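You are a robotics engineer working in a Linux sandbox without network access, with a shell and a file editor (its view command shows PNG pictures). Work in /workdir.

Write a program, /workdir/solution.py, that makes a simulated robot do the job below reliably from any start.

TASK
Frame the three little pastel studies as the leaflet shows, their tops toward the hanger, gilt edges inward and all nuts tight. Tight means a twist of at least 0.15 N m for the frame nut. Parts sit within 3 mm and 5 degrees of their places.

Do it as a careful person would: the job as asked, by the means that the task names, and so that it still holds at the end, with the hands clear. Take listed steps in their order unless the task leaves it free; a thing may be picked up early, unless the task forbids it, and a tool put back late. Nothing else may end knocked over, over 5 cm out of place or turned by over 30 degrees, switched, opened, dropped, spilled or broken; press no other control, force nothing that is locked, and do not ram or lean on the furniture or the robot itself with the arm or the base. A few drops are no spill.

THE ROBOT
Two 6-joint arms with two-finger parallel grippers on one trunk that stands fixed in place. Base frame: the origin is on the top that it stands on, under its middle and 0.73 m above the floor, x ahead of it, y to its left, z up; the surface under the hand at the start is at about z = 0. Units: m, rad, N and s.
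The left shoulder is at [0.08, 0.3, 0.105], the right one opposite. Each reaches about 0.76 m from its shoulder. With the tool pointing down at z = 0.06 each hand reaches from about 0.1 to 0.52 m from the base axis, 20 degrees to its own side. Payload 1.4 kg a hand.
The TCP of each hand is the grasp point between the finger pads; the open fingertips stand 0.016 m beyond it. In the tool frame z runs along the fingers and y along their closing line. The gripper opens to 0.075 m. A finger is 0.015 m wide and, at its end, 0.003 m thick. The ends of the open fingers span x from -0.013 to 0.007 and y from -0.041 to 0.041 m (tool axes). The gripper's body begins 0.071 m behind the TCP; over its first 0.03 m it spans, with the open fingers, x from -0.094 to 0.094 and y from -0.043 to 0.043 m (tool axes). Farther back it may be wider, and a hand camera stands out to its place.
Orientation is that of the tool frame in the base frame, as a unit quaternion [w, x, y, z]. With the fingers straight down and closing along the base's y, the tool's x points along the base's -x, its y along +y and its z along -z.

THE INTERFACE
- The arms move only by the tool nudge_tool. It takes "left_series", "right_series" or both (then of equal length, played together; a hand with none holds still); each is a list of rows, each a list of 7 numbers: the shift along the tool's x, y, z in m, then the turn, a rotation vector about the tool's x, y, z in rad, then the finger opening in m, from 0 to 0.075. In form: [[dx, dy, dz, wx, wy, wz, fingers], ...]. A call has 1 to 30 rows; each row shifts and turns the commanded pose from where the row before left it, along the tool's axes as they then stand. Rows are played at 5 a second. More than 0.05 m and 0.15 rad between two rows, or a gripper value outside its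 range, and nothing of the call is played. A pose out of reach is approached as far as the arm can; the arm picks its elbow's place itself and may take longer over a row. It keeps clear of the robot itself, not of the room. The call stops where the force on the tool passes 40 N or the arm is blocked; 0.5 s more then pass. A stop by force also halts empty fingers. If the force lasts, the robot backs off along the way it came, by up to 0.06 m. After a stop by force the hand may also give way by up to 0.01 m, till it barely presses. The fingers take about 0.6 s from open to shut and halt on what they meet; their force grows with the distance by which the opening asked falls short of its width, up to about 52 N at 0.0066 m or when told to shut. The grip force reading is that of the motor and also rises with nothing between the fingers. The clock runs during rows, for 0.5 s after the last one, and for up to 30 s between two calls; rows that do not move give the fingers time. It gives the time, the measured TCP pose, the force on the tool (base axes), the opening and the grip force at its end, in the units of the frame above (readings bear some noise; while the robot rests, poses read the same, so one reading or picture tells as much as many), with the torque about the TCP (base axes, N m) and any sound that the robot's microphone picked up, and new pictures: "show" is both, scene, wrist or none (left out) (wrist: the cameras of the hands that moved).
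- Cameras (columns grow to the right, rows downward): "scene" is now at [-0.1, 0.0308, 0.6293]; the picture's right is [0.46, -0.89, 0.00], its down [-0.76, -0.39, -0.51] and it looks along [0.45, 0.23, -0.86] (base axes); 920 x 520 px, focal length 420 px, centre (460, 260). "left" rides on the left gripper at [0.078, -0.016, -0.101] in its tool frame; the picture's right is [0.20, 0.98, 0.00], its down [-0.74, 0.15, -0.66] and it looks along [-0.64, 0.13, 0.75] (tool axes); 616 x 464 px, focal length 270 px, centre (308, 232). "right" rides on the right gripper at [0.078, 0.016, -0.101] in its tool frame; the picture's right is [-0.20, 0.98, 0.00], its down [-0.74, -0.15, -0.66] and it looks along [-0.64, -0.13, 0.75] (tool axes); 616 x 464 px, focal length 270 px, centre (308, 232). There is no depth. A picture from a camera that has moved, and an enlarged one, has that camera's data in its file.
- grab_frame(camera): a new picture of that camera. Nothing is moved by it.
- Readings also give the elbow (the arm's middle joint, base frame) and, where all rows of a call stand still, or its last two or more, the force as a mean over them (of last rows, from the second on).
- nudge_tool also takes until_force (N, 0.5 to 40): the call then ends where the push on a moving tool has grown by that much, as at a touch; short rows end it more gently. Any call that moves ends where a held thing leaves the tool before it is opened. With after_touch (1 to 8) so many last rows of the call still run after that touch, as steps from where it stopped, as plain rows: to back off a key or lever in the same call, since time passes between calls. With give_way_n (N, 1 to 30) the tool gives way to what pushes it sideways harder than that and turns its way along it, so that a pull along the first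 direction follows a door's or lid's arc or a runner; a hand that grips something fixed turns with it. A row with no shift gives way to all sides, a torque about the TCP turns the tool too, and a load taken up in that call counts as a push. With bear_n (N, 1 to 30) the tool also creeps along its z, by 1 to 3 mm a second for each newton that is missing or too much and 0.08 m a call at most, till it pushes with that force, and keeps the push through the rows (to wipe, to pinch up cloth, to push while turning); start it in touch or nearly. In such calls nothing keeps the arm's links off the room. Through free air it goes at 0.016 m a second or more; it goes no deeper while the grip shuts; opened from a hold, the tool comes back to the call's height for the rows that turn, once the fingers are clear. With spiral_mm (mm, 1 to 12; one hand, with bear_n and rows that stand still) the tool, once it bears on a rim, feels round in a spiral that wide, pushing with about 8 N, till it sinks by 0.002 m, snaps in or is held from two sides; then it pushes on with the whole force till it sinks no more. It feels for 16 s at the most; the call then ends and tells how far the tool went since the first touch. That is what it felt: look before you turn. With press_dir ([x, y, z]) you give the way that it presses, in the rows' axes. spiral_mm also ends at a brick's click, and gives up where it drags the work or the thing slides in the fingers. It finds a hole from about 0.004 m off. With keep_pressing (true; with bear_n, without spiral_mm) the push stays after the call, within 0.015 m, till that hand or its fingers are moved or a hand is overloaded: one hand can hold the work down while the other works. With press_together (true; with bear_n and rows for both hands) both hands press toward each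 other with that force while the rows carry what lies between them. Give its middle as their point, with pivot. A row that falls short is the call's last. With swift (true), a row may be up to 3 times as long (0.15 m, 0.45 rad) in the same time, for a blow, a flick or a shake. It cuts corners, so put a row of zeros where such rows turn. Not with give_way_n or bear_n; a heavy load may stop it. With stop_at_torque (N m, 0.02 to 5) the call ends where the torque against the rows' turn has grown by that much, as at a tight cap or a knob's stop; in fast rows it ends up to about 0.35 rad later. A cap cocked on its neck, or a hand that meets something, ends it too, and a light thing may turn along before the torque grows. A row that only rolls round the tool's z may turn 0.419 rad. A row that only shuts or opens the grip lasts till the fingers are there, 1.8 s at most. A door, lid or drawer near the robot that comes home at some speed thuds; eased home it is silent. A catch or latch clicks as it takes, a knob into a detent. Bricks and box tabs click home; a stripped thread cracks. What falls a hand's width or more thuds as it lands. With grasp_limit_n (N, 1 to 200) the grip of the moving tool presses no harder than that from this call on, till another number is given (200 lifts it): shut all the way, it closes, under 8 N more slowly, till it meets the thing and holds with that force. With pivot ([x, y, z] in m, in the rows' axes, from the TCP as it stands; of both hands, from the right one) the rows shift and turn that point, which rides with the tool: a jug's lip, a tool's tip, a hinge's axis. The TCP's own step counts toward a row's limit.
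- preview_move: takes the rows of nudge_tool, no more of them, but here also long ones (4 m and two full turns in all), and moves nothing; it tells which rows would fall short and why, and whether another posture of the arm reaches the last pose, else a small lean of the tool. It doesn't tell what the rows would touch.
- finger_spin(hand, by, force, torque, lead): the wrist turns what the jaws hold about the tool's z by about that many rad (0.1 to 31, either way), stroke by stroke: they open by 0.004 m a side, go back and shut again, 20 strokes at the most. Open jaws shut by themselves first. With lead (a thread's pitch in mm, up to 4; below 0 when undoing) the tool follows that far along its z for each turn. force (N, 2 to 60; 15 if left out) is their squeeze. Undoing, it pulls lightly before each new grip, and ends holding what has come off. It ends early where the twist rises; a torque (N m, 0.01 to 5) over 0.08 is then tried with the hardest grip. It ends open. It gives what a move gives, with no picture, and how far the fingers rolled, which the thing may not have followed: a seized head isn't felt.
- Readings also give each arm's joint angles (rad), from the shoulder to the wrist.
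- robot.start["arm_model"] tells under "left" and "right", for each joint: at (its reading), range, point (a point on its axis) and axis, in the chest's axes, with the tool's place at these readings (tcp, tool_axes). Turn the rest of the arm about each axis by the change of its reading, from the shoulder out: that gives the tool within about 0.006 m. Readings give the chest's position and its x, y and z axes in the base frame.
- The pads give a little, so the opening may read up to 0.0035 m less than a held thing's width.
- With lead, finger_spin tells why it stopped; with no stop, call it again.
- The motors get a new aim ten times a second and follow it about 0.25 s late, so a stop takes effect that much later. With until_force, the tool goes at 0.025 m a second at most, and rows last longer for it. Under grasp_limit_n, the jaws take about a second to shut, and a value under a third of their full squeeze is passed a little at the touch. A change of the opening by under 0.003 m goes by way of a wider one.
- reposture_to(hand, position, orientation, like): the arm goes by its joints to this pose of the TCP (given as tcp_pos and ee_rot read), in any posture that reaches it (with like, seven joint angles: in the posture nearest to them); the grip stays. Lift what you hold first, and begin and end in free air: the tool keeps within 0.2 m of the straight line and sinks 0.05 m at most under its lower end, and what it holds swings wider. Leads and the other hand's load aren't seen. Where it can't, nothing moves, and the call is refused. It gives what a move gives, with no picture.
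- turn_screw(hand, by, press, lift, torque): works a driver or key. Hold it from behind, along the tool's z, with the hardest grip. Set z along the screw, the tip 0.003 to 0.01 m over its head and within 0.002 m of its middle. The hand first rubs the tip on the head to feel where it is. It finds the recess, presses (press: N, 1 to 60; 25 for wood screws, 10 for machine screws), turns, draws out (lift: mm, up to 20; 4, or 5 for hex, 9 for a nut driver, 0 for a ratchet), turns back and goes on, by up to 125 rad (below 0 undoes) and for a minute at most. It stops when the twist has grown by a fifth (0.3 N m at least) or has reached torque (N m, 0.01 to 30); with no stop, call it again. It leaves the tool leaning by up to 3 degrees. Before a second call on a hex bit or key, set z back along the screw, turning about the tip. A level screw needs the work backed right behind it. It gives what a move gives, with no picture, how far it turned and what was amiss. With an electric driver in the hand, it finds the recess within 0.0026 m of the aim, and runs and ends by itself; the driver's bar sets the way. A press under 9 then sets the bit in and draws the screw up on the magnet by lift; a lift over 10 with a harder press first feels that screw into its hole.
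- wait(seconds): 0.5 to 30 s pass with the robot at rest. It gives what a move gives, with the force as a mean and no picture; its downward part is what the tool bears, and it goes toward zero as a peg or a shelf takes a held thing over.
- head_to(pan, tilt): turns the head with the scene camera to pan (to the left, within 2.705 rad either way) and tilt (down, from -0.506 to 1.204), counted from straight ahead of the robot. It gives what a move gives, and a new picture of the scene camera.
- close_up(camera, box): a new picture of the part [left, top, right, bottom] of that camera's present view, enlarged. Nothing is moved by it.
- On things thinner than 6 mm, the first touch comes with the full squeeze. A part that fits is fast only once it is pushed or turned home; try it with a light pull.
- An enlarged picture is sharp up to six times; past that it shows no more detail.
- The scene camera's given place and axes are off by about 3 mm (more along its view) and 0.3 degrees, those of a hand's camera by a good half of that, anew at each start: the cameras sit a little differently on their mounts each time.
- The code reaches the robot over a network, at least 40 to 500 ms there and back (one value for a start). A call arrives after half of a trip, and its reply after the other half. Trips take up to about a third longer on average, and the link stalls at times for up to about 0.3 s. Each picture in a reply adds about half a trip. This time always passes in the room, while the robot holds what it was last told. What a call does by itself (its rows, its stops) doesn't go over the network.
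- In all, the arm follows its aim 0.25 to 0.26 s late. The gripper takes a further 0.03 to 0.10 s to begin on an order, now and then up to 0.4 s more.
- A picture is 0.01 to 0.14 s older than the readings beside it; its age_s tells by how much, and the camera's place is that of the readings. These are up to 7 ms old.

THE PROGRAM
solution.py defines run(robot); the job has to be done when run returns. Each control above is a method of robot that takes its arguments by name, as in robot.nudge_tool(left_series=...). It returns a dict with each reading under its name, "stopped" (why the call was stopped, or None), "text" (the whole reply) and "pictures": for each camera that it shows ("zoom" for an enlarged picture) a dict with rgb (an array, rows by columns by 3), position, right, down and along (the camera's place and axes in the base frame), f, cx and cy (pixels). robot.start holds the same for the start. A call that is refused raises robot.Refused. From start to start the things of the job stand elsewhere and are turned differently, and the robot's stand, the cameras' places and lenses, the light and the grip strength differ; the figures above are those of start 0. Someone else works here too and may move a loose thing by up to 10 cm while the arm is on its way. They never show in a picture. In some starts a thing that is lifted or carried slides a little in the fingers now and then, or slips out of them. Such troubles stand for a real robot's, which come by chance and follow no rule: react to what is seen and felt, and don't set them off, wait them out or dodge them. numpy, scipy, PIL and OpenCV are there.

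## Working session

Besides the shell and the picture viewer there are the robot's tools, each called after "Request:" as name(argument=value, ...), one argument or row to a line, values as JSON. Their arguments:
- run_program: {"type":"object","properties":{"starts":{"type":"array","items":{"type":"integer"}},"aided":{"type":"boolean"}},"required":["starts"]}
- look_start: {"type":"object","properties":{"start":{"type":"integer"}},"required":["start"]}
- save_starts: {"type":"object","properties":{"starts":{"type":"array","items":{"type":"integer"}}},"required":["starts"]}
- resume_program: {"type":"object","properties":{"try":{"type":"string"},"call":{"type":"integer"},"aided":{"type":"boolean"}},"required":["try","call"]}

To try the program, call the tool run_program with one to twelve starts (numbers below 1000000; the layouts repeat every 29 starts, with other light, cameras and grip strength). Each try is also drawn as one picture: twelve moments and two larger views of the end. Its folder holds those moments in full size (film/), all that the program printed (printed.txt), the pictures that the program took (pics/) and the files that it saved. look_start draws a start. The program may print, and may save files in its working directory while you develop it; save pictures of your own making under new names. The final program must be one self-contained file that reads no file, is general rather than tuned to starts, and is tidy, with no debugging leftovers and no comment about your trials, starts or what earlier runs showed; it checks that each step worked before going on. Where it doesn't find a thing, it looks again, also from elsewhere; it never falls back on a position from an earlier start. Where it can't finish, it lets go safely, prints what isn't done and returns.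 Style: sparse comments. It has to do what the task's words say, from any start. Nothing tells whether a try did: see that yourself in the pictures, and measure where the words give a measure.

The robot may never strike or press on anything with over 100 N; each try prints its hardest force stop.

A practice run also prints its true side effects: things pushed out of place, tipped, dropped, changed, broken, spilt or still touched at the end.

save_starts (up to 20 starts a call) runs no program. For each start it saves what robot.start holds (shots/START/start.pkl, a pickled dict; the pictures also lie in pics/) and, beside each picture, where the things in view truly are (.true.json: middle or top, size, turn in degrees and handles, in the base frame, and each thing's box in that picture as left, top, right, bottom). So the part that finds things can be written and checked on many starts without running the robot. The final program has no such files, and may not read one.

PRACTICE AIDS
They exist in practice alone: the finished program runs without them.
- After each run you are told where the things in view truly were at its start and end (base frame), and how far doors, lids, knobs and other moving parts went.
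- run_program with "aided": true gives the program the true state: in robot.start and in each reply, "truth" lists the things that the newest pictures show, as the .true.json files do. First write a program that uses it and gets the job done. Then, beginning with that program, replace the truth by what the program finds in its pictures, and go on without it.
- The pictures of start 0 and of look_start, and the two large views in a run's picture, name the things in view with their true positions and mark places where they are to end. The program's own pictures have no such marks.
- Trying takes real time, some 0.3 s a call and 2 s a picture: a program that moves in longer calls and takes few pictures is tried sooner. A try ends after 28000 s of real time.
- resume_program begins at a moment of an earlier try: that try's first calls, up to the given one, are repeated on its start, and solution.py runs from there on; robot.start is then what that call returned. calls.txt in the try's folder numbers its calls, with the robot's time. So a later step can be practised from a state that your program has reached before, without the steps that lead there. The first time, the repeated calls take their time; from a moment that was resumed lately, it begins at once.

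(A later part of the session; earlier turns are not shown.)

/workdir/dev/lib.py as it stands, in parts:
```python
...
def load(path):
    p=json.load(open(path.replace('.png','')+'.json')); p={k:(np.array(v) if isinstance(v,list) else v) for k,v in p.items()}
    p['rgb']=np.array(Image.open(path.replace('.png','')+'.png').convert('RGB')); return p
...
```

```bash
cd /workdir; cat src/h_bench.py src/d_arm.py
```

```text
# ---------------------------------------------------------------- keeping track of the table

KIT = [(BACK, '')] + [(shape, '') for shape in (LONG_SPACER, LONG_MOULDING, SHORT_MOULDING, SHORT_SPACER) for _ in range(2)]
KIT += [(STUDY, name) for name in PAINTINGS] + [(GLAZING, '')] + [(NUT, '')] * 4
HEAD_VIEWS = [(0.25, 0.85), (0.1, 0.75), (0.45, 0.95)]
SWAY = np.array([[0, 0, 0], [1, 0, 0], [-1, 0, 0], [0, 1, 0], [0, -1, 0], [0.7, 0.7, 0], [-0.7, -0.7, 0],
                 [0.7, -0.7, 0], [-0.7, 0.7, 0], [0, 0, 0]])
RISES = np.array([10, 20, 33, 47]) * MM
WHITE_SPOTS = np.array([[x, y, BOARD] for x in (-108, -37, 37, 108) for y in range(-50, 51, 10)]) * MM


class Bench:
    """Where everything is, as the head's and the hand's camera tell."""

    def __init__(self, robot):
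        self.robot, self.hand = robot, Hand(robot)
        self.parts = [Body(shape, None, name) for shape, name in KIT]
        self.back, self.leaflet, self.rest = self.parts[0], Body(LEAFLET, None), Body(REST, None)
        self.head = self.wide = self.white = self.held = self.area = None
        self.parking = np.r_[-1.0, self.hand.q[1:]]

    def known(self, without=()):
        return [b for b in self.parts + [self.leaflet, self.rest] if b.local is not None and b not in without]

    def spare(self):
        return [b for b in self.parts[1:] if not b.seated]

    def corners(self):
        return np.vstack([carry(b.pose, b.shape.corners) for b in self.parts])

    def riders(self, body):
        return [b for b in self.known() if b.rides(body)]

    def agreement(self, body):
        """The support of body with what rides on it, and the share of it that was seen."""
        support, seen = agreement(self.riders(body))
        return support, seen / body.shape.weight.sum()

    def relief(self, *without):
        return Relief([b for b in self.known() if not any(b.rides(w) for w in without if w)], self.hand.chain.foot)

    def turn_head(self, pan, tilt):
        picture = self.robot.head_to(pan=pan, tilt=tilt)['pictures']['scene']
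        self.head = Body(None, camera_pose(picture), 'head')
        self.wide = View(picture, self.head)

    def zoom(self, X, margin=12 * MM):
        """An enlarged picture of the points X by the head's camera."""
        uv = self.wide.project(np.vstack([X + margin * d for d in np.vstack([np.eye(3), -np.eye(3)])]))
        size = np.array(self.wide.rgb.shape[1::-1])
        half = size / 2 * np.clip((np.ptp(uv, axis=0) / size).max(), 1 / 6, 1)
        centre = np.clip((uv.min(0) + uv.max(0)) / 2, half, size - half)
        reply = self.robot.close_up(camera='scene', box=[int(v) for v in np.r_[centre - half, centre + half]])
        return View(reply['pictures']['zoom'], self.head, blockers=self.hand.lumps())

    def wrist_view(self, picture=None):
        picture = picture or self.robot.grab_frame(camera='left')['pictures']['left']
        hand = self.hand
        return View(picture, hand.body, hand.lens, [(hand.body, fingers(hand.width) + [PALM], 2 * MM)])

    def tiles(self):
        (near, far), sides = TABLE
        cuts = np.linspace(near + 0.04, far - 0.02, 4)
        return [self.zoom(np.array([[x, y * 0.85, 0.02] for x in ends for y in sides])) for ends in zip(cuts, cuts[1:])]

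    def find(self, views, wanted, rises=()):
        """Searches the whole table for the bodies wanted, also that much higher up; returns those that it doesn't find."""
        for b in wanted:
            b.parent, b.local, b.shape = None, None, NUT if b.shape is TUMBLED_NUT else b.shape
        overhead = Overhead(views, [b for b in [self.leaflet] if b.local is not None])
        for (shape, name), group in itertools.groupby(wanted, lambda b: (b.shape, b.name)):
            group = list(group)
            if shape is STUDY and self.white is None:
                continue
            heights = [MAT + REST.size[2] * (shape is GLAZING)] + [MAT + rise for rise in rises]
            for trial in search(overhead, group[0], self.known([self.rest]), heights, self.white, 6 + 2 * len(group)):
                foreign = self.area is not None and self.inside(trial.pose[:3, 3]) < -0.1
                if group and not foreign and not clashes(trial, self.known([self.rest]), views):
                    body = group.pop(0)
                    body.askew = trial.askew or abs(trial.pose[2, 3] - heights[0]) > 2.5 * MM
                    body.shape, body.pose = trial.shape, trial.pose
            if shape is BACK and not group:
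                self.white = colour_at(views, carry(self.back.pose, WHITE_SPOTS), [])
        return [b for b in wanted if b.local is None]

    def strays(self, views):
        """Corrects the poses of the loose things; returns those that the views don't show near where they were."""
        things = [b for b in [self.back] + self.spare() if b.local is not None]
        before = [b.local for b in things]
        fit(views, self.known([self.leaflet]), self.known(), {b: lying(1.5 * MM, 0.7 * DEG) for b in things}, 4 * MM)
        for b, local in zip(things, before):
            support, share = self.agreement(b)
            if support < 0.75 or share < 0.2:
                b.local = local
        return [b for b in things if self.polish(b, views, 1.0) < 0.55]

    def recover(self, views, lost):
        """Finds and measures the parts lost, which may lie on other things; returns those still missing."""
        missing = self.find(views, lost, RISES)
        for b in lost:
            if b.local is not None and not b.askew:
                b.local[2, 3] = MAT + REST.size[2] * (b.shape is GLAZING)
                self.refit(b, lying(3 * MM, 1 * DEG), views, 5 * MM)
                self.polish(b, views)
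        return missing

    def question(self, part):
        """Searches afresh for a part that may lie otherwise than is thought."""
        kept = part.shape, part.parent, part.local
        if self.recover(self.tiles(), [part]):
            part.shape, part.parent, part.local = kept

    def survey_again(self):
        """With the arm out of the way, searches for whatever is lost or has moved; returns what stays missing."""
        for attempt, (pan, tilt) in enumerate(HEAD_VIEWS[:1] + HEAD_VIEWS[::-1]):
            if attempt:
                self.turn_head(pan, tilt)
            views = self.tiles()
            if attempt:
                fit(views, self.known([self.leaflet]), self.known(), {self.head: loose(4 * MM, 0.35 * DEG)}, 12 * MM, 1000)
            strays = self.strays(views)
            if self.back in strays:
                whole = Body(merged(self.back, [b for b in self.parts if b.seated]), None)
                found = search(Overhead(views, [self.leaflet]), whole, [self.leaflet], [MAT])
                self.back.pose = flat(*found[0].pose[:2, 3], MAT, yaw_of(found[0].pose)) if found else self.back.pose
                strays = self.strays(views)
            missing = self.recover(views, [b for b in self.spare() if b in strays or b.local is None])
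            if not missing and self.back not in strays:
                break
        if self.back in strays:
            raise Trouble('the frame is not found')
        return missing

    def lay_out(self, views, group):
        """Finds a group of parts lying flat, and trues the head's camera by them; returns those missing."""
        missing = self.find(views, group)
        found = [b for b in self.parts if b.local is not None]
        for b in found:
            b.local[2, 3], b.askew = MAT + REST.size[2] * (b.shape is GLAZING), False
        priors = {b: lying(6 * MM, 2 * DEG) for b in found}
        fit(views, found, self.known(), {self.head: loose(4 * MM, 0.35 * DEG), **priors}, 5 * MM)
        return missing

    def first_survey(self):
        start_q, start_view = self.hand.q, self.wrist_view(self.robot.start['pictures']['left'])
        self.hand.play([self.parking])
        for pan, tilt in HEAD_VIEWS:
            self.turn_head(pan, tilt)
            views = self.tiles()
            for b in self.parts:
                b.local = None
            missing = self.find([self.wide], [self.leaflet]) or self.lay_out(views, self.parts[:-5]) or self.lay_out(views, self.parts[-5:])
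            if not missing:
                break
        else:
            raise Trouble('not found: ' + ', '.join(b.name for b in missing))
        for b in self.parts:
            self.polish(b, views)
        fit([self.wide], [self.leaflet], [self.leaflet], {self.leaflet: lying(6 * MM, 1 * DEG)}, 12 * MM, 200)
        self.rest.pose = raised(next(b for b in self.parts if b.shape is GLAZING).pose, -REST.size[2])
        self.refit(self.rest, lying(4 * MM, 1.5 * DEG), views, 8 * MM)
        self.mark_area()
        q, self.hand.q = self.hand.q, start_q
        self.look(views=[start_view])
        self.hand.q = q
        self.hand.body.pose = self.hand.calibration.pose(q)

    def mark_area(self):
        """The parts were laid out within a rectangle that is square to the leaflet; there is mat all over it."""
        axes = about_z(yaw_of(self.leaflet.pose))[:2, :2]
        corners = self.corners()[:, :2] @ axes
        self.area = axes, corners.min(0), corners.max(0)

    def inside(self, X):
        """How far the points X are within that rectangle."""
        axes, low, high = self.area
        return np.minimum(X[..., :2] @ axes - low, high - X[..., :2] @ axes).min(-1)

    def look(self, free=None, views=None):
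        """Fits the hand, and the bodies in free {body: covariance}, to views; the first is by the hand's camera."""
        hand, free = self.hand, free or {}
        views = views or [self.wrist_view()]
        parts = self.known([self.leaflet])
        still = [b for b in parts if not b.rides(hand.body)]
        doubt = hand.calibration.doubt(hand.q)
        reach = min(3.5 * np.sqrt(doubt[:3, :3].trace() / 3 + doubt[3:, 3:].trace() * 0.003), 35 * MM)
        for way in SWAY:  # a lone nut is found only from nearby
            hand.body.pose = hand.calibration.pose(hand.q)
            hand.body.pose = moved(hand.pose, views[0].pose[:3, :3] @ way * 9 * MM)
            cov = fit(views[:1], still, self.known(), {hand.body: doubt}, reach, int(reach / MM) ** 2 * 6)
            support, seen = agreement(still)
            if support > 0.75 or seen > 70:
                break
        if free:
            doubt = np.linalg.inv(np.linalg.inv(25 * cov + loose(1 * MM, 0.3 * DEG)) + np.linalg.inv(doubt))
            spread = max(np.sqrt(c[0, 0] + c[5, 5] * b.shape.size[0] ** 2 / 4) for b, c in free.items())
            reach = np.clip(2.5 * spread, 4 * MM, 30 * MM)
            cov = fit(views, parts, self.known(), {hand.body: doubt, **free}, reach, int(reach / MM) ** 2 * 10)
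        support, seen = agreement(still)
        if support > 0.65 and seen > 25:
            hand.calibration.learn(hand.q, hand.pose, cov[:6, :6])
        hand.body.pose = hand.calibration.pose(hand.q)
        return support, cov

    def refit(self, body, doubt, views, reach):
        fit(views, self.riders(body), self.known(), {body: doubt}, reach, int(reach / MM) ** 2 * 10)

    def polish(self, body, views, unseen=0.0):
        """Tries farther off for a body that has matched poorly. Returns its support, or unseen if it is hidden."""
        before, (support, share) = body.local, self.agreement(body)
        if support < 0.82:
            self.refit(body, lying(7 * MM, 2.5 * DEG), views, 16 * MM)
            better, shown = self.agreement(body)
            log('polish', body.name, '%.2f/%.2f -> %.2f/%.2f' % (support, share, better, shown), fd(gap(before, body.local)))
            if better > max(support + 0.08, 0.7) and shown > 0.15:
                return better
            body.local = before
        return support if share > 0.1 else unseen

    def study(self, body, doubt, unseen=0.0):
        """Fits body to pictures by both cameras; tells whether they bear it out."""
        views = [self.wrist_view(), self.zoom(carry(body.pose, body.shape.corners))]
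        self.look({body: doubt}, views)
        return body is self.held or self.polish(body, views, unseen) > 0.55
# ---------------------------------------------------------------- the arm's geometry

JOINTS = [0, 1, 3, 4, 5, 6]
# The robot keeps these balls round its hand (middle, radius) off its upper arm and its base.
KEEP_OUT = np.array([[85, -19, -106, 33], [-12, 46, -52, 40], [-24, -25, -57, 63], [-8, 37, 3, 35], [-2, -37, 0, 32]]) * MM
ARM_CORE, ARM_RADIUS = np.array([[-18, 0, -6], [-18, 0, 300]]) * MM, 52 * MM
BASE = np.array([[-100, -82, -100], [20, 82, 49]]) * MM


def spin(axis, a):
    """Rotations by the angles a about a coordinate axis."""
    a = np.asarray(a, float)
    i, j = (axis + 1) % 3, (axis + 2) % 3
    R = np.zeros(a.shape + (3, 3))
    R[..., axis, axis] = 1
    R[..., i, i] = R[..., j, j] = np.cos(a)
    R[..., j, i], R[..., i, j] = np.sin(a), -np.sin(a)
    return R


class Chain:
    """Closed-form kinematics, for one pose or for arrays of them."""

    def __init__(self, start):
        model = start['arm_model']['left']
        at, points = np.array(model['at'])[JOINTS], np.array(model['point'])[JOINTS]
        self.low, self.high = np.array(model['range'])[JOINTS].T
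        self.foot = np.r_[points[0, :2], points[1, 2]] + start['chest position']
        self.hip = norm(points[1, :2] - points[0, :2])
        self.upper, self.fore = norm(points[2] - points[1]), norm(points[3] - points[2])
        self.bend = np.arccos((points[3, 2] - points[2, 2]) / self.fore) - at[1] - at[2]
        link = spin(2, -at[0]) @ spin(1, at[1:4].sum()) @ UP
        self.wrist = (points[4] - points[3]) @ link
        self.hand = np.array(model['tool_axes']) @ (model['tcp'] - points[3] - self.wrist * link) * [1, 0, 1]

    def points(self, q):
        """Shoulder, elbow, wrist bend and wrist centre."""
        q = np.asarray(q, float)
        out = spin(2, -q[..., 0])[..., 0]
        slopes = (np.pi / 2 + 0 * q[..., 1], q[..., 1], q[..., 1] + q[..., 2] + self.bend, q[..., 1:4].sum(-1))
        links = [length * (np.sin(a)[..., None] * out + np.cos(a)[..., None] * UP)
                 for length, a in zip((self.hip, self.upper, self.fore, self.wrist), slopes)]
        return self.foot + np.cumsum(links, 0)

    def pose(self, q):
        q = np.asarray(q, float)
        M = np.zeros(q.shape[:-1] + (4, 4))
        R = spin(2, -q[..., 0]) @ spin(1, q[..., 1:4].sum(-1)) @ spin(0, np.pi / 2 - q[..., 4]) @ spin(2, -q[..., 5])
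        M[..., :3, :3], M[..., :3, 3], M[..., 3, 3] = R, self.points(q)[3] + R @ self.hand, 1
        return M

    def joints(self, M):
        """The angles for M, and by how much the arm could still stretch (below zero: out of reach)."""
        R = M[..., :3, :3]
        centre = M[..., :3, 3] - R @ self.hand - self.foot
        swing = np.arctan2(centre[..., 1], centre[..., 0])
        R = spin(2, -swing) @ R
        slope = np.arctan2(-R[..., 0, 2], -R[..., 2, 2]) + np.pi
        r = norm(centre[..., :2]) - self.hip - self.wrist * np.sin(slope)
        z = centre[..., 2] - self.wrist * np.cos(slope)
        far = np.hypot(r, z)
        elbow = np.arccos(np.clip((far ** 2 - self.upper ** 2 - self.fore ** 2) / (2 * self.upper * self.fore), -1, 1))
        lift = np.arctan2(r, z) - np.arctan2(self.fore * np.sin(elbow), self.upper + self.fore * np.cos(elbow))
        elbow = elbow - self.bend
        q = np.stack([-swing, lift, elbow, slope - lift - elbow, np.pi / 2 + np.arcsin(np.clip(R[..., 1, 2], -1, 1)),
                      -np.arctan2(R[..., 1, 0], R[..., 1, 1])], -1)
        return q, self.upper + self.fore - far

    def stretch(self, q):
        elbow = np.maximum(q[..., 2] + self.bend, 0)
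        return self.upper + self.fore - np.sqrt(self.upper ** 2 + self.fore ** 2 + 2 * self.upper * self.fore * np.cos(elbow))

    def within(self, q):
        """The nearest angles that keep off the stops and leave the elbow bent."""
        q = np.clip(q, self.low + 1 * DEG, self.high - 1 * DEG)
        q[2] = max(q[2], 14 * DEG - self.bend)
        return q

    def room(self, q):
        """The angle that is left to the nearest stop."""
        return np.minimum(q - self.low, self.high - q).min(-1)

    def self_room(self, q):
        """How far the hand keeps off the upper arm and the base."""
        X = spread_over(self.pose(q), KEEP_OUT[:, :3])
        by_arm = (X - self.points(q)[0][..., None, :]) @ spin(2, -q[..., 0]) @ spin(1, q[..., 1])
        by_base = X - self.foot * [1, 1, 0]
        room = np.minimum(norm(by_arm - np.clip(by_arm, *ARM_CORE)) - ARM_RADIUS, norm(by_base - np.clip(by_base, *BASE)))
        return (room - KEEP_OUT[:, 3]).min(-1)
```

```bash
cd /workdir; cat src/i_plan.py
```

```text
# ---------------------------------------------------------------- where parts go and how to hold them

DOWN = np.diag([-1.0, 1.0, -1.0])
FINGER_END = np.array([[6, 0, 17], [-3, 0, 17], [-14, 0, 2]]) * MM
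PAD = np.array([0, 0, 10 * MM])
BACK_OFF = frame(None, [0, 0, -32 * MM])
BITE, SHEET_OPENING, SHEET_TILT = 18 * MM, 28 * MM, 4 * DEG
NUT_OPENING, STROKE = 38 * MM, np.arange(119, -120, -7) * DEG
RIM_MIDDLE, NUT_LEANS = 9 * MM * UP, np.array([0, 57, 90, 180]) * DEG


class Slot:
    """A place on the back. entry is the height over it at which the part first meets its guide."""

    def __init__(self, stage, shape, x, y, z, yaw, entry, name=''):
        self.stage, self.shape, self.name, self.entry = stage, shape, name or shape.name, entry * MM
        turns = range(0, 360, {NUT: 20, LONG_SPACER: 180, SHORT_SPACER: 180, GLAZING: 180}.get(shape, 360))
        self.poses = np.array([flat(x * MM, y * MM, z * MM, (yaw + t) * DEG) for t in turns])
        self.part, self.tight, self.turns = None, shape is not NUT, 0.0

    @property
    def done(self):
        return self.part is not None and self.tight

    @property
    def ledge(self):
        """The height at which the part may catch on the end of the studs' thread."""
        return self.entry - (STUD_TOP - THREAD_END) * MM


def make_slots():
    slots = [Slot(0, STUDY, x, 0, BOARD - POCKET_DEPTH, 0, POCKET_DEPTH, name) for name, x in POCKETS.items()]
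    slots += [Slot(1, LONG_SPACER, 0, y, BOARD, 0, STUD_TOP - BOARD) for y in both(68)]
    slots += [Slot(2, SHORT_SPACER, x, 0, BOARD, 90, PIN_TOP - BOARD) for x in both(125)]
    slots += [Slot(3, GLAZING, 0, 0, 30, 0, STUD_TOP - 30)]
    slots += [Slot(4, LONG_MOULDING, 0, y, 33, 180 * (y > 0), STUD_TOP - 33) for y in both(68)]
    slots += [Slot(5, SHORT_MOULDING, x, 0, 33, np.sign(x) * 90, STUD_TOP - 40) for x in both(125)]
    return slots + [Slot(6, NUT, x, y, 47, 0, STUD_TOP - 47) for x, y in STUDS]


def girth(shape):
    return shape.size[{STUDY: 0, GLAZING: 2}.get(shape, 1)]


def marks_of(shape):
    """The points of a part that have to meet their places."""
    return shape.holes if len(shape.holes) else shape.corners[shape.corners[:, 2] == 0]


def sole_of(shape):
    """Points that cover a part's footprint, just off the ground."""
    return np.unique((part_skin(shape) * [1, 1, 0] / (4 * MM)).round(), axis=0) * 4 * MM + 3 * MM * UP


def hanging(pose, marks, heights):
    """pose, raised and tipped so that its marks are about that much higher."""
    z, along, across = np.linalg.lstsq(np.c_[np.ones(len(marks)), marks[:, :2]], heights, rcond=None)[0]
    return pose @ frame(turn([across, -along, 0]), z * UP)


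def straddle(shape, yaw, along, pitch, roll=0.0):
    """The hand across a part, with the lower finger's end just over the part's underside."""
    R = spin(0, roll) @ spin(1, pitch) @ DOWN
    lowest = (FINGER_END @ R.T)[:, 2].min() - abs(np.sin(roll)) * girth(shape) / 2
    p = np.array([along, 0, 0]) - R @ PAD
    p[2] = (4.5 * MM if shape in (STUDY, NUT) else 3 * MM) - lowest - abs(roll) * 15 * MM
    return flat(0, 0, 0, yaw) @ frame(R, p)


def astride(pose, yaw, pitch):
    """The hand across the rim of a nut that lies anyhow."""
    R = spin(2, yaw) @ spin(1, pitch) @ DOWN
    p = carry(pose, RIM_MIDDLE) - R @ [1.5 * MM, 0, 12 * MM]
    p[2] = max(p[2], carry(pose, NUT.corners)[:, 2].min() + 2.5 * MM - (FINGER_END @ R.T)[:, 2].min())
    return frame(R, p)


def pinch(yaw, along, slant, flip, tilt):
    """The hand on a long edge of the glazing, tilted along that edge."""
    edge = np.array([along, GLAZING.size[1] / 2, GLAZING.size[2] / 2])
    z, y = np.array([np.sin(slant), -np.cos(slant), 0]), UP * flip
    level = frame(np.c_[np.cross(y, z), y, z], edge + (BITE - FINGER_END[0, 2]) * z)
    return flat(0, 0, 0, yaw) @ swung(level, [tilt, 0, 0], edge + BITE / 2 * z)


class Grips:
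    """Hand poses in a part's frame, as it is taken and as it is then held, and what speaks against each."""

    def __init__(self, taken, held, costs):
        self.taken, self.held, self.costs = np.array(taken), np.array(held), np.array(costs)

    def __getitem__(self, some):
        return Grips(self.taken[some], self.held[some], self.costs[some])

    def best(self, count):
        return self[np.argsort(self.costs)[:count]]


@functools.lru_cache(None)
def grips(shape, dragging=False):
    if shape is GLAZING:
        options = np.array(list(itertools.product((0, 180), range(-60, 61, 30), range(-40, 41, 10), both(1), range(15, 36, 5))))
        poses = [[pinch(yaw * DEG, along * MM, slant * DEG, flip, t * DEG) for t in (tilt, 0)]
                 for yaw, along, slant, flip, tilt in options]
        return Grips(*zip(*poses), np.square(options / [1, 40, 50, 1, 30])[:, [1, 2, 4]].sum(1))
    if shape is STUDY:
        options = [(yaw, 0, pitch, roll) for yaw in (90, 270) for pitch in (-10, 0, 10) for roll in range(-12, 13, 3)]
    elif shape is NUT:
        pitches = range(-35, 36, 5) if dragging else range(-15, 16, 5)
        options = [(yaw, -pitch / 10, pitch, 0) for yaw in range(0, 360, 15) for pitch in pitches]
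    else:
        reach = shape.size[0] / MM / 2 - (37 if shape is LONG_MOULDING else 10)
        reach = reach if dragging else min(reach, 40)
        options = [(yaw, along, pitch, 0) for yaw in (0, 180) for along in np.linspace(-reach, reach, 11 if dragging else 7)
                   for pitch in range(-45, 46, 5)]
    poses = np.array([straddle(shape, yaw * DEG, along * MM, pitch * DEG, roll * DEG) for yaw, along, pitch, roll in options])
    costs = [(along / (150 if dragging else 40)) ** 2 + (pitch / 25) ** 2 + abs(roll) / 8 for _, along, pitch, roll in options]
    X = spread_over(poses, skin([PALM, LENS, STRUT], 8 * MM))
    return Grips(poses, poses, costs)[np.min([solid.distance(X) for solid in shape.solids], 0).min(1) > 5 * MM]


def awkward(part, options):
    """Whether part, with these grips open to it, had better be dragged elsewhere before it is taken up."""
    return part.shape is not GLAZING and options.costs.min(initial=np.inf) > 2.5


def releases(slot):
    """The poses on the back in which a part may be let go, and what speaks against each."""
    if slot.shape is STUDY:
        angles = np.array([s * a for a in range(4, 33, 4) for s in both(1)])
        corners = [np.array([-np.sign(a), 1, 0]) * STUDY.size / 2 for a in angles]
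        tips = [swung(np.eye(4), [-2.5 * DEG, -a * DEG, 0], corner) for a, corner in zip(angles, corners)]
        return slot.poses[0] @ tips, (np.abs(angles) - 4) / 20
    return slot.poses, np.zeros(len(slot.poses))


def tipped(held, angle, reach):
    """The glazing in its own frame, with the side of the hand at held lifted about a line that far beyond its middle."""
    side = np.sign(held[1, 3])
    return swung(np.eye(4), [side * angle, 0, 0], np.array([0, -side * reach, 0]))


def leaning(shape, held):
    """How a part goes on the studs: the glazing with its far edge first."""
    return tipped(held, SHEET_TILT, shape.holes[:, 1].max()) if shape is GLAZING else np.eye(4)


class Planner:
    def __init__(self, bench):
        self.bench, self.hand = bench, bench.hand
        self.rng, self.whim, self.tried = np.random.default_rng(1), 0.01, []

    def bearing(self, X):
        """The direction in which the arm's foot sees the points X."""
        away = X - self.hand.chain.foot
        return np.arctan2(away[..., 1], away[..., 0])

    def homeward(self, part):
        """A shift that brings a far part nearer to the arm's foot."""
        away = (part.pose[:3, 3] - self.hand.chain.foot) * [1, 1, 0]
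        return -unit(away) * np.clip(norm(away) - 0.5, 0, 0.1)

    def strain(self, *poses):
        """0 where the hand reaches all the poses with ease, infinite where it misses one."""
        ease = np.min([self.hand.calibration.ease(M) for M in poses], 0)
        return np.where(ease > 0, 2 * (1 - ease) ** 2, np.inf)

    def fits(self, relief, poses, opening):
        tips, rest = relief.hand(poses, opening)
        return (tips > -0.5 * MM) & (rest > 3 * MM)

    def opening_for(self, relief, pose, shape):
        """The widest sensible opening with which the hand gets to pose, or None."""
        for spare in (18 * MM, 12 * MM, 7 * MM):
            opening = SHEET_OPENING if shape is GLAZING else min(girth(shape) + spare, 75 * MM)
            if self.fits(relief, np.array([pose, pose @ BACK_OFF]), opening).all():
                return opening

    def takeable(self, part, dragging=False, without=None):
        """The grips that the arm reaches and has room for."""
        options = grips(part.shape, dragging)
        picks = part.pose @ options.taken
        stale = sum(np.exp(-np.square(picks - M).sum((1, 2)) / 0.2 - (norm((picks - M)[:, :3, 3]) / 0.015) ** 2) for M in self.tried)
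        options = Grips(options.taken, options.held, options.costs + self.strain(picks, picks @ BACK_OFF) + stale)
        options = options[np.isfinite(options.costs)]
        if not len(options.costs):
            return options
        relief, picks = self.bench.relief(part, without), part.pose @ options.taken
        opening = SHEET_OPENING if part.shape is GLAZING else girth(part.shape) + 7 * MM
        return options[self.fits(relief, picks, opening) & self.fits(relief, picks @ BACK_OFF, opening)]

    def placings(self, slot, options, backs):
        """For each pose of the back, each release and each grip: the hand's pose and its cost."""
        places, costs = releases(slot)
        hands = backs[:, None, None] @ (places[:, None] @ [leaning(slot.shape, M) @ M for M in options.held])
        return hands, self.strain(hands, raised(hands, slot.entry + 12 * MM)) + options.costs + costs[:, None]

    def placing(self, slot, part):
        """The best way to bring part to slot: cost, grip and the release on the back; or None."""
        options = self.takeable(part)
        if not len(options.costs):
            return None
        hands, costs = (v[0] for v in self.placings(slot, options, self.bench.back.pose[None]))
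        order = np.argsort(costs + self.whim * self.rng.random(costs.shape), axis=None)[:min(100, np.isfinite(costs).sum())]
        relief = self.bench.relief(part) if len(order) else None
        for r, g in zip(*np.unravel_index(order, costs.shape)):
            if self.fits(relief, raised(hands[r, g], 8 * MM * (part.shape is GLAZING)), girth(part.shape) + 6 * MM):
                return costs[r, g], options[g], releases(slot)[0][r] @ leaning(part.shape, options.held[g])

    def circling(self, slot, backs):
        """For each pose of the back: the upright hand at the nut in slot, turned step by step."""
        centres = (backs @ slot.poses[0])[:, :3, 3]
        hands = np.tile(straddle(NUT, 0, 0, 0), (len(backs), len(STROKE), 1, 1))
        hands[..., :3, :3] = spin(2, self.bearing(centres)[:, None] + STROKE) @ DOWN
        hands[..., :3, 3] += centres[:, None]
        return hands

    def stroke(self, slot):
        """The hand's poses for the longest good stroke that tightens the nut in slot; or None."""
        hands = self.circling(slot, self.bench.back.pose[None])[0]
        costs, relief = self.strain(hands, raised(hands, 20 * MM)), self.bench.relief(slot.part)
        tips, rest = relief.hand(hands, NUT_OPENING)
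        costs[(tips < 0) | (rest < 12 * MM)] = np.inf
        runs = [((costs[k:k + n] - 1.8).sum(), k, n) for n in range(12, 26) for k in range(len(hands) - n + 1)]
        cost, k, n = min(runs)
        return hands[k:k + n] if np.isfinite(cost) else None

    def poke(self, spot, part):
        """The best pose of the shut hand with its tip on spot, or None."""
        options = np.array(list(itertools.product(range(0, 360, 15), range(-55, 66, 5)))) * DEG
        poses = spin(2, self.bearing(spot)) @ spin(1, -options[:, 1]) @ spin(2, options[:, 0]) @ DOWN
        poses = np.array([frame(R) for R in poses])
        ends = spread_over(poses, hand_skin(0)[0])
        poses[:, :3, 3] = spot - np.take_along_axis(ends, ends[..., 2].argmin(1)[:, None, None], 1)[:, 0]
        costs = self.strain(poses, raised(poses, 20 * MM)) + options[:, 1] ** 2 + 0.2 * wrap(options[:, 0]) ** 2
        relief = self.bench.relief(part)
        for k in np.argsort(costs)[:min(60, np.isfinite(costs).sum())]:
            if self.fits(relief, raised(poses[k], 1 * MM), 0):
                return poses[k]

    def raking(self, nut):
        """How to draw a far nut nearer with the flat of a finger: the hand's pose behind it and the stroke; or None."""
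        relief, heights, ways = self.bench.relief(nut), carry(nut.pose, NUT.corners)[:, 2], []
        centre = np.r_[middle_of(nut)[:2], heights.min()]
        for angle, pitch, side, beyond in itertools.product(range(-60, 61, 10), range(46, 67, 4), both(1), (22, 14, 6)):
            heading = spin(2, self.bearing(centre) + angle * DEG)
            R = heading @ spin(1, -pitch * DEG) @ spin(2, side * np.pi / 2) @ DOWN
            tip = centre + heading @ [beyond * MM, 0, np.ptp(heights) - 1.4 * MM]
            pose = frame(R, tip - R @ [-1 * MM, side * 3 * MM, FINGER_END[0, 2]])
            cost = self.strain(pose, raised(pose, 15 * MM)) + (pitch / 25) ** 2 + (angle / 40) ** 2 - beyond / 2
            ways += [(cost - length / 40, pose, -length * MM * heading[:, 0]) for length in (70, 45, 25) if np.isfinite(cost)]
        for cost, pose, stroke in sorted(ways, key=lambda way: way[0]):
            soles = spread_over(between(flat(*centre), flat(*centre + stroke), 6 * MM), sole_of(NUT))
            hands = raised(between(moved(pose, stroke), pose), -5 * MM)
            if relief.above(soles).min() > 0 and self.fits(relief, hands, 0).all():
                return pose, stroke

    def righting(self, nut):
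        """How to turn a tumbled nut toward upright about the closing line: the grip and how it is to lie; or None."""
        relief, opening, pitches = self.bench.relief(nut), girth(NUT) + 12 * MM, np.arange(-45, 41, 5) * DEG
        cost_of = lambda M: np.where(self.fits(relief, M, opening), self.strain(M, M @ BACK_OFF), np.inf)
        heading, step = np.arctan2(nut.pose[1, 2], nut.pose[0, 2]), 15 if abs(nut.pose[2, 2]) > 0.87 else 180
        ways = []
        for yaw, pitch in itertools.product(heading + np.arange(0, 360, step) * DEG, pitches):
            pick = astride(nut.pose, yaw, pitch)
            cost = cost_of(pick)
            for last in pitches if np.isfinite(cost) else ():
                R = spin(1, last - pitch) @ spin(2, -yaw) @ nut.pose[:3, :3]
                off = np.abs(NUT_LEANS - lean_of(R))
                if off.min() < 17 * DEG:
                    ways.append((4 * off.argmin() + 8 * off.min() + cost + pitch ** 2 + last ** 2, inv(nut.pose) @ pick, R))
        swing = np.array([astride(np.eye(4), 0, pitch) for pitch in pitches[[0, -2]]])
        spots = np.array([flat(*self.hand.chain.foot[:2] + [x, y], MAT, yaw)
                          for x, y, yaw in self.rng.uniform([0.12, -0.24, 0], [0.5, 0.05, 2 * np.pi], (1500, 3))])
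        spots = spots[(self.bench.inside(spots[:, :3, 3]) > 0.03) & (relief.above(spread_over(spots, 0.04 * SWAY)) > -1 * MM)]
        strains = self.strain(spots[:, None] @ swing).sum(1)
        spots = spots[np.argsort(strains)[:60]]
        spots = spots[np.argsort(cost_of(spots[:, None] @ raised(swing, 3 * MM)).sum(1), kind='stable')[:10]]
        for _, grip, R in sorted(ways, key=lambda way: way[0])[:200]:
            for end in spots @ resting(NUT, R, np.zeros(3), 0):
                if np.isfinite(cost_of(end @ grip)):
                    return Grips(grip, grip, 0), end

    def slide_for(self, load, handles, worth, checked):
        """How to slide load to a better pose: the part to hold, the grip and the end pose; or None.

        worth rates many poses roughly, checked rates one with all that may stand in the way."""
        relief, start, sole = self.bench.relief(load), load.pose, sole_of(load.shape)
        steps = self.rng.uniform(-1, 1, (6000, 3)) * [0.35, 0.2, 2.0] * self.rng.uniform(0, 1, (6000, 3)) ** 1.5
        ends = np.array([moved(start, [x, y, 0, 0, 0, a * (load.shape is not NUT)]) for x, y, a in steps])
        ends = ends[self.bench.inside(spread_over(ends, load.shape.corners)).min(1) > -10 * MM]
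        ends = ends[self.bench.inside(ends[:, :3, 3]) > 20 * MM]
        ends = np.array(list(itertools.islice((M for M in ends if relief.above(carry(M, sole)) > 0), 700)) or [start])
        effort = np.array([norm(gap(start, M) * [1, 1, 0, 0, 0, load.shape.size[0] / 2]) for M in ends])
        rough, now = worth(ends), min(worth(start[None])[0], checked(start))
        choices = [(part, self.takeable(part, True)) for part in handles]
        best, tried = (0, None), 0
        for k in np.argsort(effort - rough):
            if rough[k] - effort[k] - now <= best[0] or tried > 25:
                break
            way = between(start, ends[k], 6 * MM)
            if relief.above(spread_over(way, sole), False).min() < 0:
                continue
            cost, part, grip = min((self.handle_for(load, part, options, way, relief) for part, options in choices),
                                   key=lambda r: r[0])
            if rough[k] - effort[k] - now - 0.05 * cost > best[0]:
                tried += 1
                gain = min(rough[k], checked(ends[k])) - effort[k] - now - 0.05 * cost
                best = max(best, (gain, (part, grip, ends[k])), key=lambda r: r[0])
        return best[1]

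    def handle_for(self, load, part, options, way, relief):
        """The best grip on part to lead load along way; one that has to twist little is better."""
        hands = way[::-4, None] @ (inv(load.pose) @ part.pose @ options.held)
        d, spread = gap(load.pose, way[-1]), norm(load.shape.size[:2]) / 3.6
        arms = hands[..., :3, 3] - way[::-4, None, :3, 3]
        twist = (spread ** 2 * d[5] - np.cross(arms, d[:3])[..., 2]) / np.hypot(norm(d[:3]), spread * d[5])
        costs = options.costs + self.strain(hands).max(0) + (np.abs(twist).max(0) / 0.06) ** 2
        for g in np.argsort(costs)[:min(12, np.isfinite(costs).sum())]:
            if self.fits(relief, hands[:, g], girth(part.shape) + 7 * MM).all():
                return costs[g], part, options[g]
        return np.inf, None, None

    def fetching(self, part, slots):
        """A slide that brings part to where it can be taken up for one of the slots."""
        options = grips(part.shape)
        costs = np.min([self.placings(slot, options, self.bench.back.pose[None])[1][0].min(0) for slot in slots], 0)
        options = Grips(options.taken, options.held, costs) if np.isfinite(costs).any() else options
        options = options.best(40)
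        relief, opening = self.bench.relief(part), girth(part.shape) + 12 * MM

        def worth(poses, checked=False):
            picks = poses[:, None] @ options.taken
            costs = self.strain(picks, picks @ BACK_OFF) + options.costs
            if checked:
                costs[~(self.fits(relief, picks, opening) & self.fits(relief, picks @ BACK_OFF, opening))] = np.inf
            cost, far = costs.min(1), norm(poses[:, :2, 3] - self.hand.chain.foot[:2])
            return np.where(np.isfinite(cost), 3 - 0.2 * np.minimum(cost, 8), -3 * np.abs(far - 0.35))

        return self.slide_for(part, [part], worth, lambda pose: worth(pose[None], True)[0])

    def shifting(self, slots, handles):
        """A slide of the back after which as many of the slots as may be can be filled, in their order."""
        bench, start = self.bench, self.bench.back.pose
        parts = {slot: [p for p in bench.spare() if p.name == slot.name] for slot in slots}
        options = {part: self.takeable(part, without=bench.back) for part in bench.spare()}
        far = {part: self.takeable(part, True, bench.back) for part, some in options.items() if awkward(part, some)}
        outline = Relief([b for b in bench.parts if b.rides(bench.back)])

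        def tally(cost_of):
            worth, alive = 0, True
            for _, group in itertools.groupby(slots, lambda slot: slot.stage):
                costs = np.array([cost_of(slot) for slot in group])
                worth = worth + (alive * np.isfinite(costs) * (1 - 0.08 * np.minimum(costs, 8))).sum(0)
                alive = alive & np.isfinite(costs).all(0)
                if not np.any(alive):
                    break
            return worth

        def blocked(part, some, backs):
            """For each pose of the back and each grip: whether the back is in the way of the hand or of what it drags."""
            X = spread_over(part.pose @ some.taken, hand_skin(30)[1])
            X = np.take_along_axis(X, np.argsort(X[..., 2])[:, :400:6, None], 1)
            if part in far:
                X = np.hstack([X, np.tile(carry(part.pose, sole_of(part.shape)[::20]), (len(X), 1, 1))])
                X = np.hstack([X + self.homeward(part) * share for share in (0, 0.5, 1)])
            return np.array([outline.above(spread_over(start @ inv(M), X)) for M in backs]) < 2 * MM

        def rough_cost(slot, backs):
            if slot.shape is NUT:
                hands = self.circling(slot, backs)
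                costs = np.sort(self.strain(hands, raised(hands, 20 * MM)))[:, :18].mean(1)
                if slot.part:
                    return costs
                hemmed = np.mean([blocked(p, some.best(20), backs).all(1) if len(some.costs) else np.zeros(len(backs))
                                  for p in parts[slot] for some in [far.get(p, options[p])]], 0)
                return np.where(hemmed < 1, costs + 4 * hemmed, np.inf)
            part = max(parts[slot], key=lambda p: len(options[p].costs))
            some = (grips(slot.shape) if part in far else options[part]).best(100)
            costs = self.placings(slot, some, backs)[1].min(1)
            costs[blocked(part, far[part].best(20), backs).all(1) if part in far else blocked(part, some, backs)] = np.inf
            return costs.min(1, initial=np.inf)

        def draggable(part):
            some = self.takeable(part, True)
            return len(some.costs) and not blocked(part, some, [bench.back.pose]).all() or part.shape is NUT and self.raking(part)

        def exact_cost(slot):
            if slot.shape is NUT:
                way = self.stroke(slot)
                return (25 - len(way)) / 6 if way is not None and (slot.part or any(map(draggable, parts[slot]))) else np.inf
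            ways = [self.placing(slot, part) for part in parts[slot]]
            return min([np.inf] + [way[0] for way in ways if way] + [2.0 for p in parts[slot] if p in far and draggable(p)])

        def checked(back):
            bench.back.pose = back
            worth = tally(exact_cost)
            bench.back.pose = start
            return worth

        return self.slide_for(bench.back, handles, lambda backs: tally(lambda slot: rough_cost(slot, backs)), checked)

    def lifted(self, q, height):
        """The angles nearest to q that have the hand at least that high."""
        calibration, chain = self.hand.calibration, self.hand.chain
        M = calibration.model(calibration.x, q)
        M[2, 3] = max(M[2, 3], height)
        for _ in range(8):
            q, stretch = calibration.solve(M)
            M[:2, 3] += unit(M[:2, 3] - chain.foot[:2]) * (max(-calibration.self_room(q), 0) - max(9 * MM - stretch, 0))
        return np.clip(q, chain.low + 2 * DEG, chain.high - 2 * DEG)

    def headroom(self, relief, a, b, opening, closest, wide):
        """The least clearance of hand and load between the angles a and b; closest is allowed toward the robot itself."""
        calibration, load = self.hand.calibration, self.bench.held
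        line = np.linspace(a, b, int(norm(b - a) / 0.035) + 2)
        if calibration.self_room(line).min() < closest:
            return -1.0
        poses = calibration.model(calibration.x, line)
        if wide:
            poses[:, 2, 3] -= 0.035 * norm(poses[:, :2, 3] - self.hand.chain.foot[:2]) ** 2  # the arm trails when lifting
        tips, rest = hand_skin(int(round(opening / MM)))
        near = tips if load is None else np.vstack([tips, carry(load.local, part_skin(load.shape))])
        near, rest = spread_over(poses, near), spread_over(poses, rest)
        strays = near[..., 2].min() - MAT - 10 * MM if wide else np.inf  # a flat part may have been moved into the way
        return min(relief.above(near, wide).min(), relief.above(rest).min(), strays)

    def route(self, goal, opening):
        """Joint angles that lead over everything to the angles goal, as low as is safe."""
        calibration, start = self.hand.calibration, self.hand.q
        relief, best = self.bench.relief(self.bench.held), (-np.inf, None)
        closest = min(calibration.self_room(start), calibration.self_room(goal), 0) - 2 * MM
        middle = calibration.solve(frame(DOWN, self.hand.chain.foot + [0.28, -0.03, 0]))[0]
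        middle[5] = (start[5] + goal[5]) / 2
        for detour in ([], [middle]):
            for height in np.arange(0.04, 0.22, 0.012):
                path = [start] + [self.lifted(q, height) for q in [start] + detour + [goal]] + [goal]
                ends = min(self.headroom(relief, a, b, opening, closest, False) for a, b in (path[:2], path[-2:]))
                room = min(self.headroom(relief, a, b, opening, closest, True) for a, b in zip(path[1:-2], path[2:-1]))
                room = min(room - 10 * MM, ends + 1 * MM)
                if room > 0:
                    return path[1:]
                best = max(best, (room, path[1:]), key=lambda r: r[0])
        if best[0] < -12 * MM:
            raise Trouble('no free way')
        return best[1]
```

```bash
cd /workdir; cat src/f_find.py; cat /tmp/tfs.txt; python3 - <<'E'
import pickle,numpy as np
s=pickle.load(open('shots/0/start.pkl','rb'))
print(np.degrees(np.array(s['arm_model']['left']['range'])).round(1))
E
```

```text
# ---------------------------------------------------------------- finding parts anywhere on the table

# Mean colours of each study in five bands from its top down, in percent of the back's white.
PAINTINGS = {'hill': [[64, 74, 96], [73, 77, 92], [59, 62, 65], [77, 79, 56], [80, 80, 56]],
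             'birch': [[100, 84, 54], [101, 84, 52], [80, 72, 56], [69, 62, 56], [80, 57, 42]],
             'pear': [[50, 43, 54], [50, 44, 54], [63, 61, 50], [89, 90, 78], [95, 94, 100]]}
BANDS = np.array([[[x, y, 15] for x in (-18, -6, 6, 18)] for y in (-34, -17, 0, 17, 34)]) * MM
TABLE = (0.06, 0.9), (-0.18, 0.44)


class Overhead:
    """The views as seen from straight above, level by level."""
    CELL, TURNS, PAD = 2 * MM, 16, 140

    def __init__(self, views, bodies):
        self.views, self.levels, self.maps = views, {}, {}
        self.axes = [np.arange(a, b, self.CELL) for a, b in TABLE]
        self.grid = np.stack(np.meshgrid(*self.axes, indexing='ij'), -1)
        self.bodies = bodies

    def level(self, z):
        """Colours on the plane at height z, and where they are known."""
        if z not in self.levels:
            X = np.dstack([self.grid, np.full(self.grid.shape[:2], z)])
            rgb, known = np.zeros(X.shape, np.float32), np.zeros(X.shape[:2], bool)
            for view in sorted(self.views, key=lambda v: -v.f):
                new = view.inside(X) & ~known
                rgb[new] = np.mean([view.colours(view.project(X + [a, b, 0])) for a in both(0.5 * MM)
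                                    for b in both(0.5 * MM)], 0)[new]
                known |= new
            coarse = X[::2, ::2].reshape(-1, 3)
            open_ = np.any([v.clear(coarse, self.bodies) for v in self.views], 0).reshape(X[::2, ::2].shape[:2])
            self.levels[z] = rgb, known & open_.repeat(2, 0).repeat(2, 1)[:len(X), :X.shape[1]]
        return self.levels[z]

    def edges(self, z, colour, k):
        """Per cell, 0 to 100: how clearly colour rises near it in the direction k."""
        key = z, tuple(colour), k
        if key not in self.maps:
            rgb, known = self.level(z)
            tone, a = rgb @ colour.astype(np.float32), k * 2 * np.pi / self.TURNS
            gx, gy = np.gradient(tone)
            rise = np.maximum(gx * np.cos(a) + gy * np.sin(a) - 0.8 * np.abs(gy * np.cos(a) - gx * np.sin(a)), 0)
            near = cv2.dilate(np.where(known, 100 * rise / (rise + 6), 0).astype(np.uint8), np.ones((3, 3)))
            self.maps[key] = np.pad(np.where(known, near, 25), self.PAD)
        return self.maps[key]

    def window(self, padded, p):
        i, j = np.rint(p[:2] / self.CELL).astype(int) + self.PAD
        return padded[i:i + self.grid.shape[0], j:j + self.grid.shape[1]]

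    def edge_score(self, shape, z, yaw):
        use = shape.colour.any(1) & (np.abs(shape.along[:, 2]) < 0.1) & (shape.n1[:, 2] + shape.n2[:, 2] >= 0)
        use &= (shape.p[:, 2] > 3.5 * MM) | (shape is GLAZING) | (shape is LEAFLET)
        index = np.flatnonzero(use)
        R, total = about_z(yaw), np.zeros(self.grid.shape[:2], np.float32)
        index = index[::len(index) // 90 + 1]
        for i in index:
            inward = R @ shape.inward[i]
            k = int(round(np.arctan2(inward[1], inward[0]) / (2 * np.pi) * self.TURNS)) % self.TURNS
            total += self.window(self.edges(round(z + shape.p[i, 2], 3), shape.colour[i], k), R @ shape.p[i])
        return total / len(index) / 100

    def paint_score(self, name, white, z, yaw):
        key = 'paint', z
        if key not in self.maps:
            rgb = cv2.GaussianBlur(self.level(round(z + STUDY.size[2], 3))[0], (0, 0), 2) * np.float32(100 / white)
            self.maps[key] = np.pad(rgb, ((self.PAD,) * 2, (self.PAD,) * 2, (0, 0)))
        misfit = 0
        for band, colour in zip(BANDS @ about_z(yaw).T, np.float32(PAINTINGS[name])):
            misfit = misfit + np.square(sum(self.window(self.maps[key], p) for p in band) / len(band) - colour)
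        return 1 - np.sqrt(misfit.sum(2) / 15) / 30

    def brass_score(self, z):
        """How much a spot of a nut's size is yellower than most of what lies around it."""
        rgb, known = self.level(round(z + 10 * MM, 3))
        tone = np.pad(cv2.GaussianBlur(rgb @ np.float32(YELLOW), (0, 0), 1.5), self.PAD, 'edge')
        around = [self.window(tone, about_z(a) @ [21 * MM, 0, 0]) for a in np.arange(12) * 30 * DEG]
        rise = np.maximum(self.window(tone, np.zeros(2)) - np.percentile(around, 75, axis=0), 0) * known
        return rise / (rise + 25)

    def peaks(self, score, z, step, turns, count):
        """The best poses by score(yaw), no two of them alike."""
        found = []
        for yaw in np.arange(0, turns, step):
            s = score(yaw)
            i, j = np.nonzero((s == cv2.dilate(s, np.ones((7, 7)))) & (s > 0.3))
            found += [(s[i[k], j[k]], *self.grid[i[k], j[k]], yaw) for k in np.argsort(-s[i, j])[:count]]
        kept = []
        for s, x, y, yaw in sorted(found, reverse=True):
            if len(kept) < count and all(np.hypot(x - a, y - b) > 10 * MM or abs(wrap(yaw - c)) > 25 * DEG for a, b, c in kept):
                kept.append((x, y, yaw))
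        return [flat(x, y, z, yaw) for x, y, yaw in kept]

    def guesses(self, body, z, white, count):
        shape = body.shape
        if shape is STUDY:
            return self.peaks(lambda yaw: self.paint_score(body.name, white, z, yaw), z, 10 * DEG, 2 * np.pi, count)
        turns = 0.01 if shape is NUT else np.pi if shape in (LONG_SPACER, SHORT_SPACER, GLAZING) else 2 * np.pi
        return self.peaks(lambda yaw: self.edge_score(shape, z, yaw), z, 8 * MM / shape.size[0], turns, count)


def colour_at(views, X, bodies):
    """The median colour of those points X that some view shows."""
    colours = [v.colours(v.project(X))[v.clear(X, bodies)] for v in views]
    colours = np.vstack(colours)
    return np.median(colours, 0) if len(colours) else None


def overlap(a, b):
    """The share of the smaller body's skin that lies inside the other."""
    a, b = sorted((a, b), key=lambda body: body.shape.size.prod())
    X = carry(inv(b.pose) @ a.pose, part_skin(a.shape))
    return np.any([solid.distance(X) < 1 * MM for solid in b.shape.solids], 0).mean()


def middle_of(body):
    return carry(body.pose, body.shape.size[2] / 2 * UP)


def clashes(trial, others, views):
    """Whether trial lies inside another body, or merely is the image of its like on the same sight line."""
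    eye = views[0].pose[:3, 3]
    likes = [middle_of(b) for b in others if b.name == trial.name]
    likes += [carry(b.pose, HANGER) for b in others if b.shape is BACK and trial.name == NUT.name]
    return (any(norm(np.cross(unit(middle_of(trial) - eye), X - eye)) < 9 * MM for X in likes)
            or any(overlap(trial, b) > 0.3 for b in others))


def merged(back, riders):
    """One shape for the back with the parts on it."""
    whole = Shape('back', *BACK.size / MM)
    places = [(b.shape, inv(back.pose) @ b.pose) for b in [back] + riders]
    whole.solids = [Solid(carry(M, solid.corners)) for shape, M in places if shape is not GLAZING for solid in shape.solids]
    for s, M in places:
        p, R = carry(M, s.p), M[:3, :3].T
        covered = np.any([solid.distance(p + 2 * MM * UP) < 0.5 * MM for solid in whole.solids], 0)
        whole.rows += list(np.c_[p, s.along @ R, s.inward @ R, s.colour, s.n1 @ R, s.n2 @ R, s.span, s.weight, s.flank][~covered])
    return whole.done()


def resting(shape, R, middle, floor):
    """The pose with the axes R that stands on floor, with the shape's middle over the given one."""
    X = shape.corners @ R.T
    return frame(R, np.r_[middle[:2] - R[:2, 2] * shape.size[2] / 2, floor - X[:, 2].min()])


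def conviction(body):
    whole = (NUT if body.shape is TUMBLED_NUT else body.shape).weight.sum()
    return body.support * body.seen / (body.seen + 0.15 * whole) - 0.05 * body.askew


def tumbled(views, nut, others):
    """The best fit at the nut's place of one that lies on its head, its rim or its hub's edge."""
    trials = []
    for yaw, lean in [(0, 180)] + list(itertools.product(range(0, 360, 30), (57, 90))):
        R = spin(2, yaw * DEG) @ spin(1, lean * DEG)
        trial = Body(TUMBLED_NUT, resting(NUT, R, nut.pose[:3, 3], nut.pose[2, 3]), nut.name)
        fit(views, [trial], others + [trial], {trial: lying(3 * MM, 10 * DEG)}, 7 * MM, 150)
        trials.append(trial)
    best = max(trials, key=conviction)
    best.askew = True
    return best


def search(overhead, body, others, heights, white=None, count=8):
    """Poses of body that the views bear out, the most convincing first. Off its first height it may lie askew."""
    found, relief, views = [], Relief(others), overhead.views

    def plausible(trial):
        afloat = trial.askew and relief.above(carry(trial.pose, part_skin(body.shape)), False) > 5 * MM
        return not afloat and not clashes(trial, others, views)

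    def trials(poses, askew, most):
        bodies = [Body(body.shape, pose, body.name) for pose in poses]
        for b in bodies:
            b.askew = askew
        return itertools.islice(filter(plausible, bodies), most)

    for z in heights:
        for trial in trials(overhead.guesses(body, z, white, 2 * count), z != heights[0], count):
            reach = (14 if body.shape in (STUDY, LEAFLET) or trial.askew else 6) * MM
            lift, lean = (5 * MM, 6 * DEG) if trial.askew else (1.5 * MM, 0.005 * DEG)
            fit(views, [trial], others + [trial], {trial: lying(reach / 2, reach / body.shape.size[0], lift, lean)}, reach, 300)
            found.append(trial)
        if body.shape is NUT and len(heights) > 1:
            spots = overhead.peaks(lambda yaw: overhead.brass_score(z), z, 1, 1, 3 * count)
            found += [tumbled(views, trial, others) for trial in trials(spots, z != heights[0], count // 2)]
    found = [b for b in found if b.support > (0.76 if b.askew and body.shape is NUT else 0.6)
             and b.seen > 0.12 * b.shape.weight.sum() and (b.shape is TUMBLED_NUT or plausible(b))]
    return sorted(found, key=conviction, reverse=True)
051_start3 [] ['766 40 0.63 | 758 290 0.48'] worst short moulding 0.90
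051_start59 [] ['754 50 0.66 | 753 300 0.53'] worst short moulding 0.89
051_start60 [] ['765 43 0.66 | 756 293 0.51'] worst short moulding 0.90
051_start64 [] ['764 32 0.62 | 773 282 0.44'] worst short moulding 0.89
051_start67 [] ['748 39 0.66 | 751 289 0.51'] worst short moulding 0.89
051_start69 [] ['773 35 0.63 | 771 285 0.43'] worst short moulding 0.89
[[-148.  173.]
 [ -88.  118.]
 [   0.    0.]
 [   2.  175.]
 [ -88.   88.]
 [   2.  178.]
 [-118.  118.]]
```

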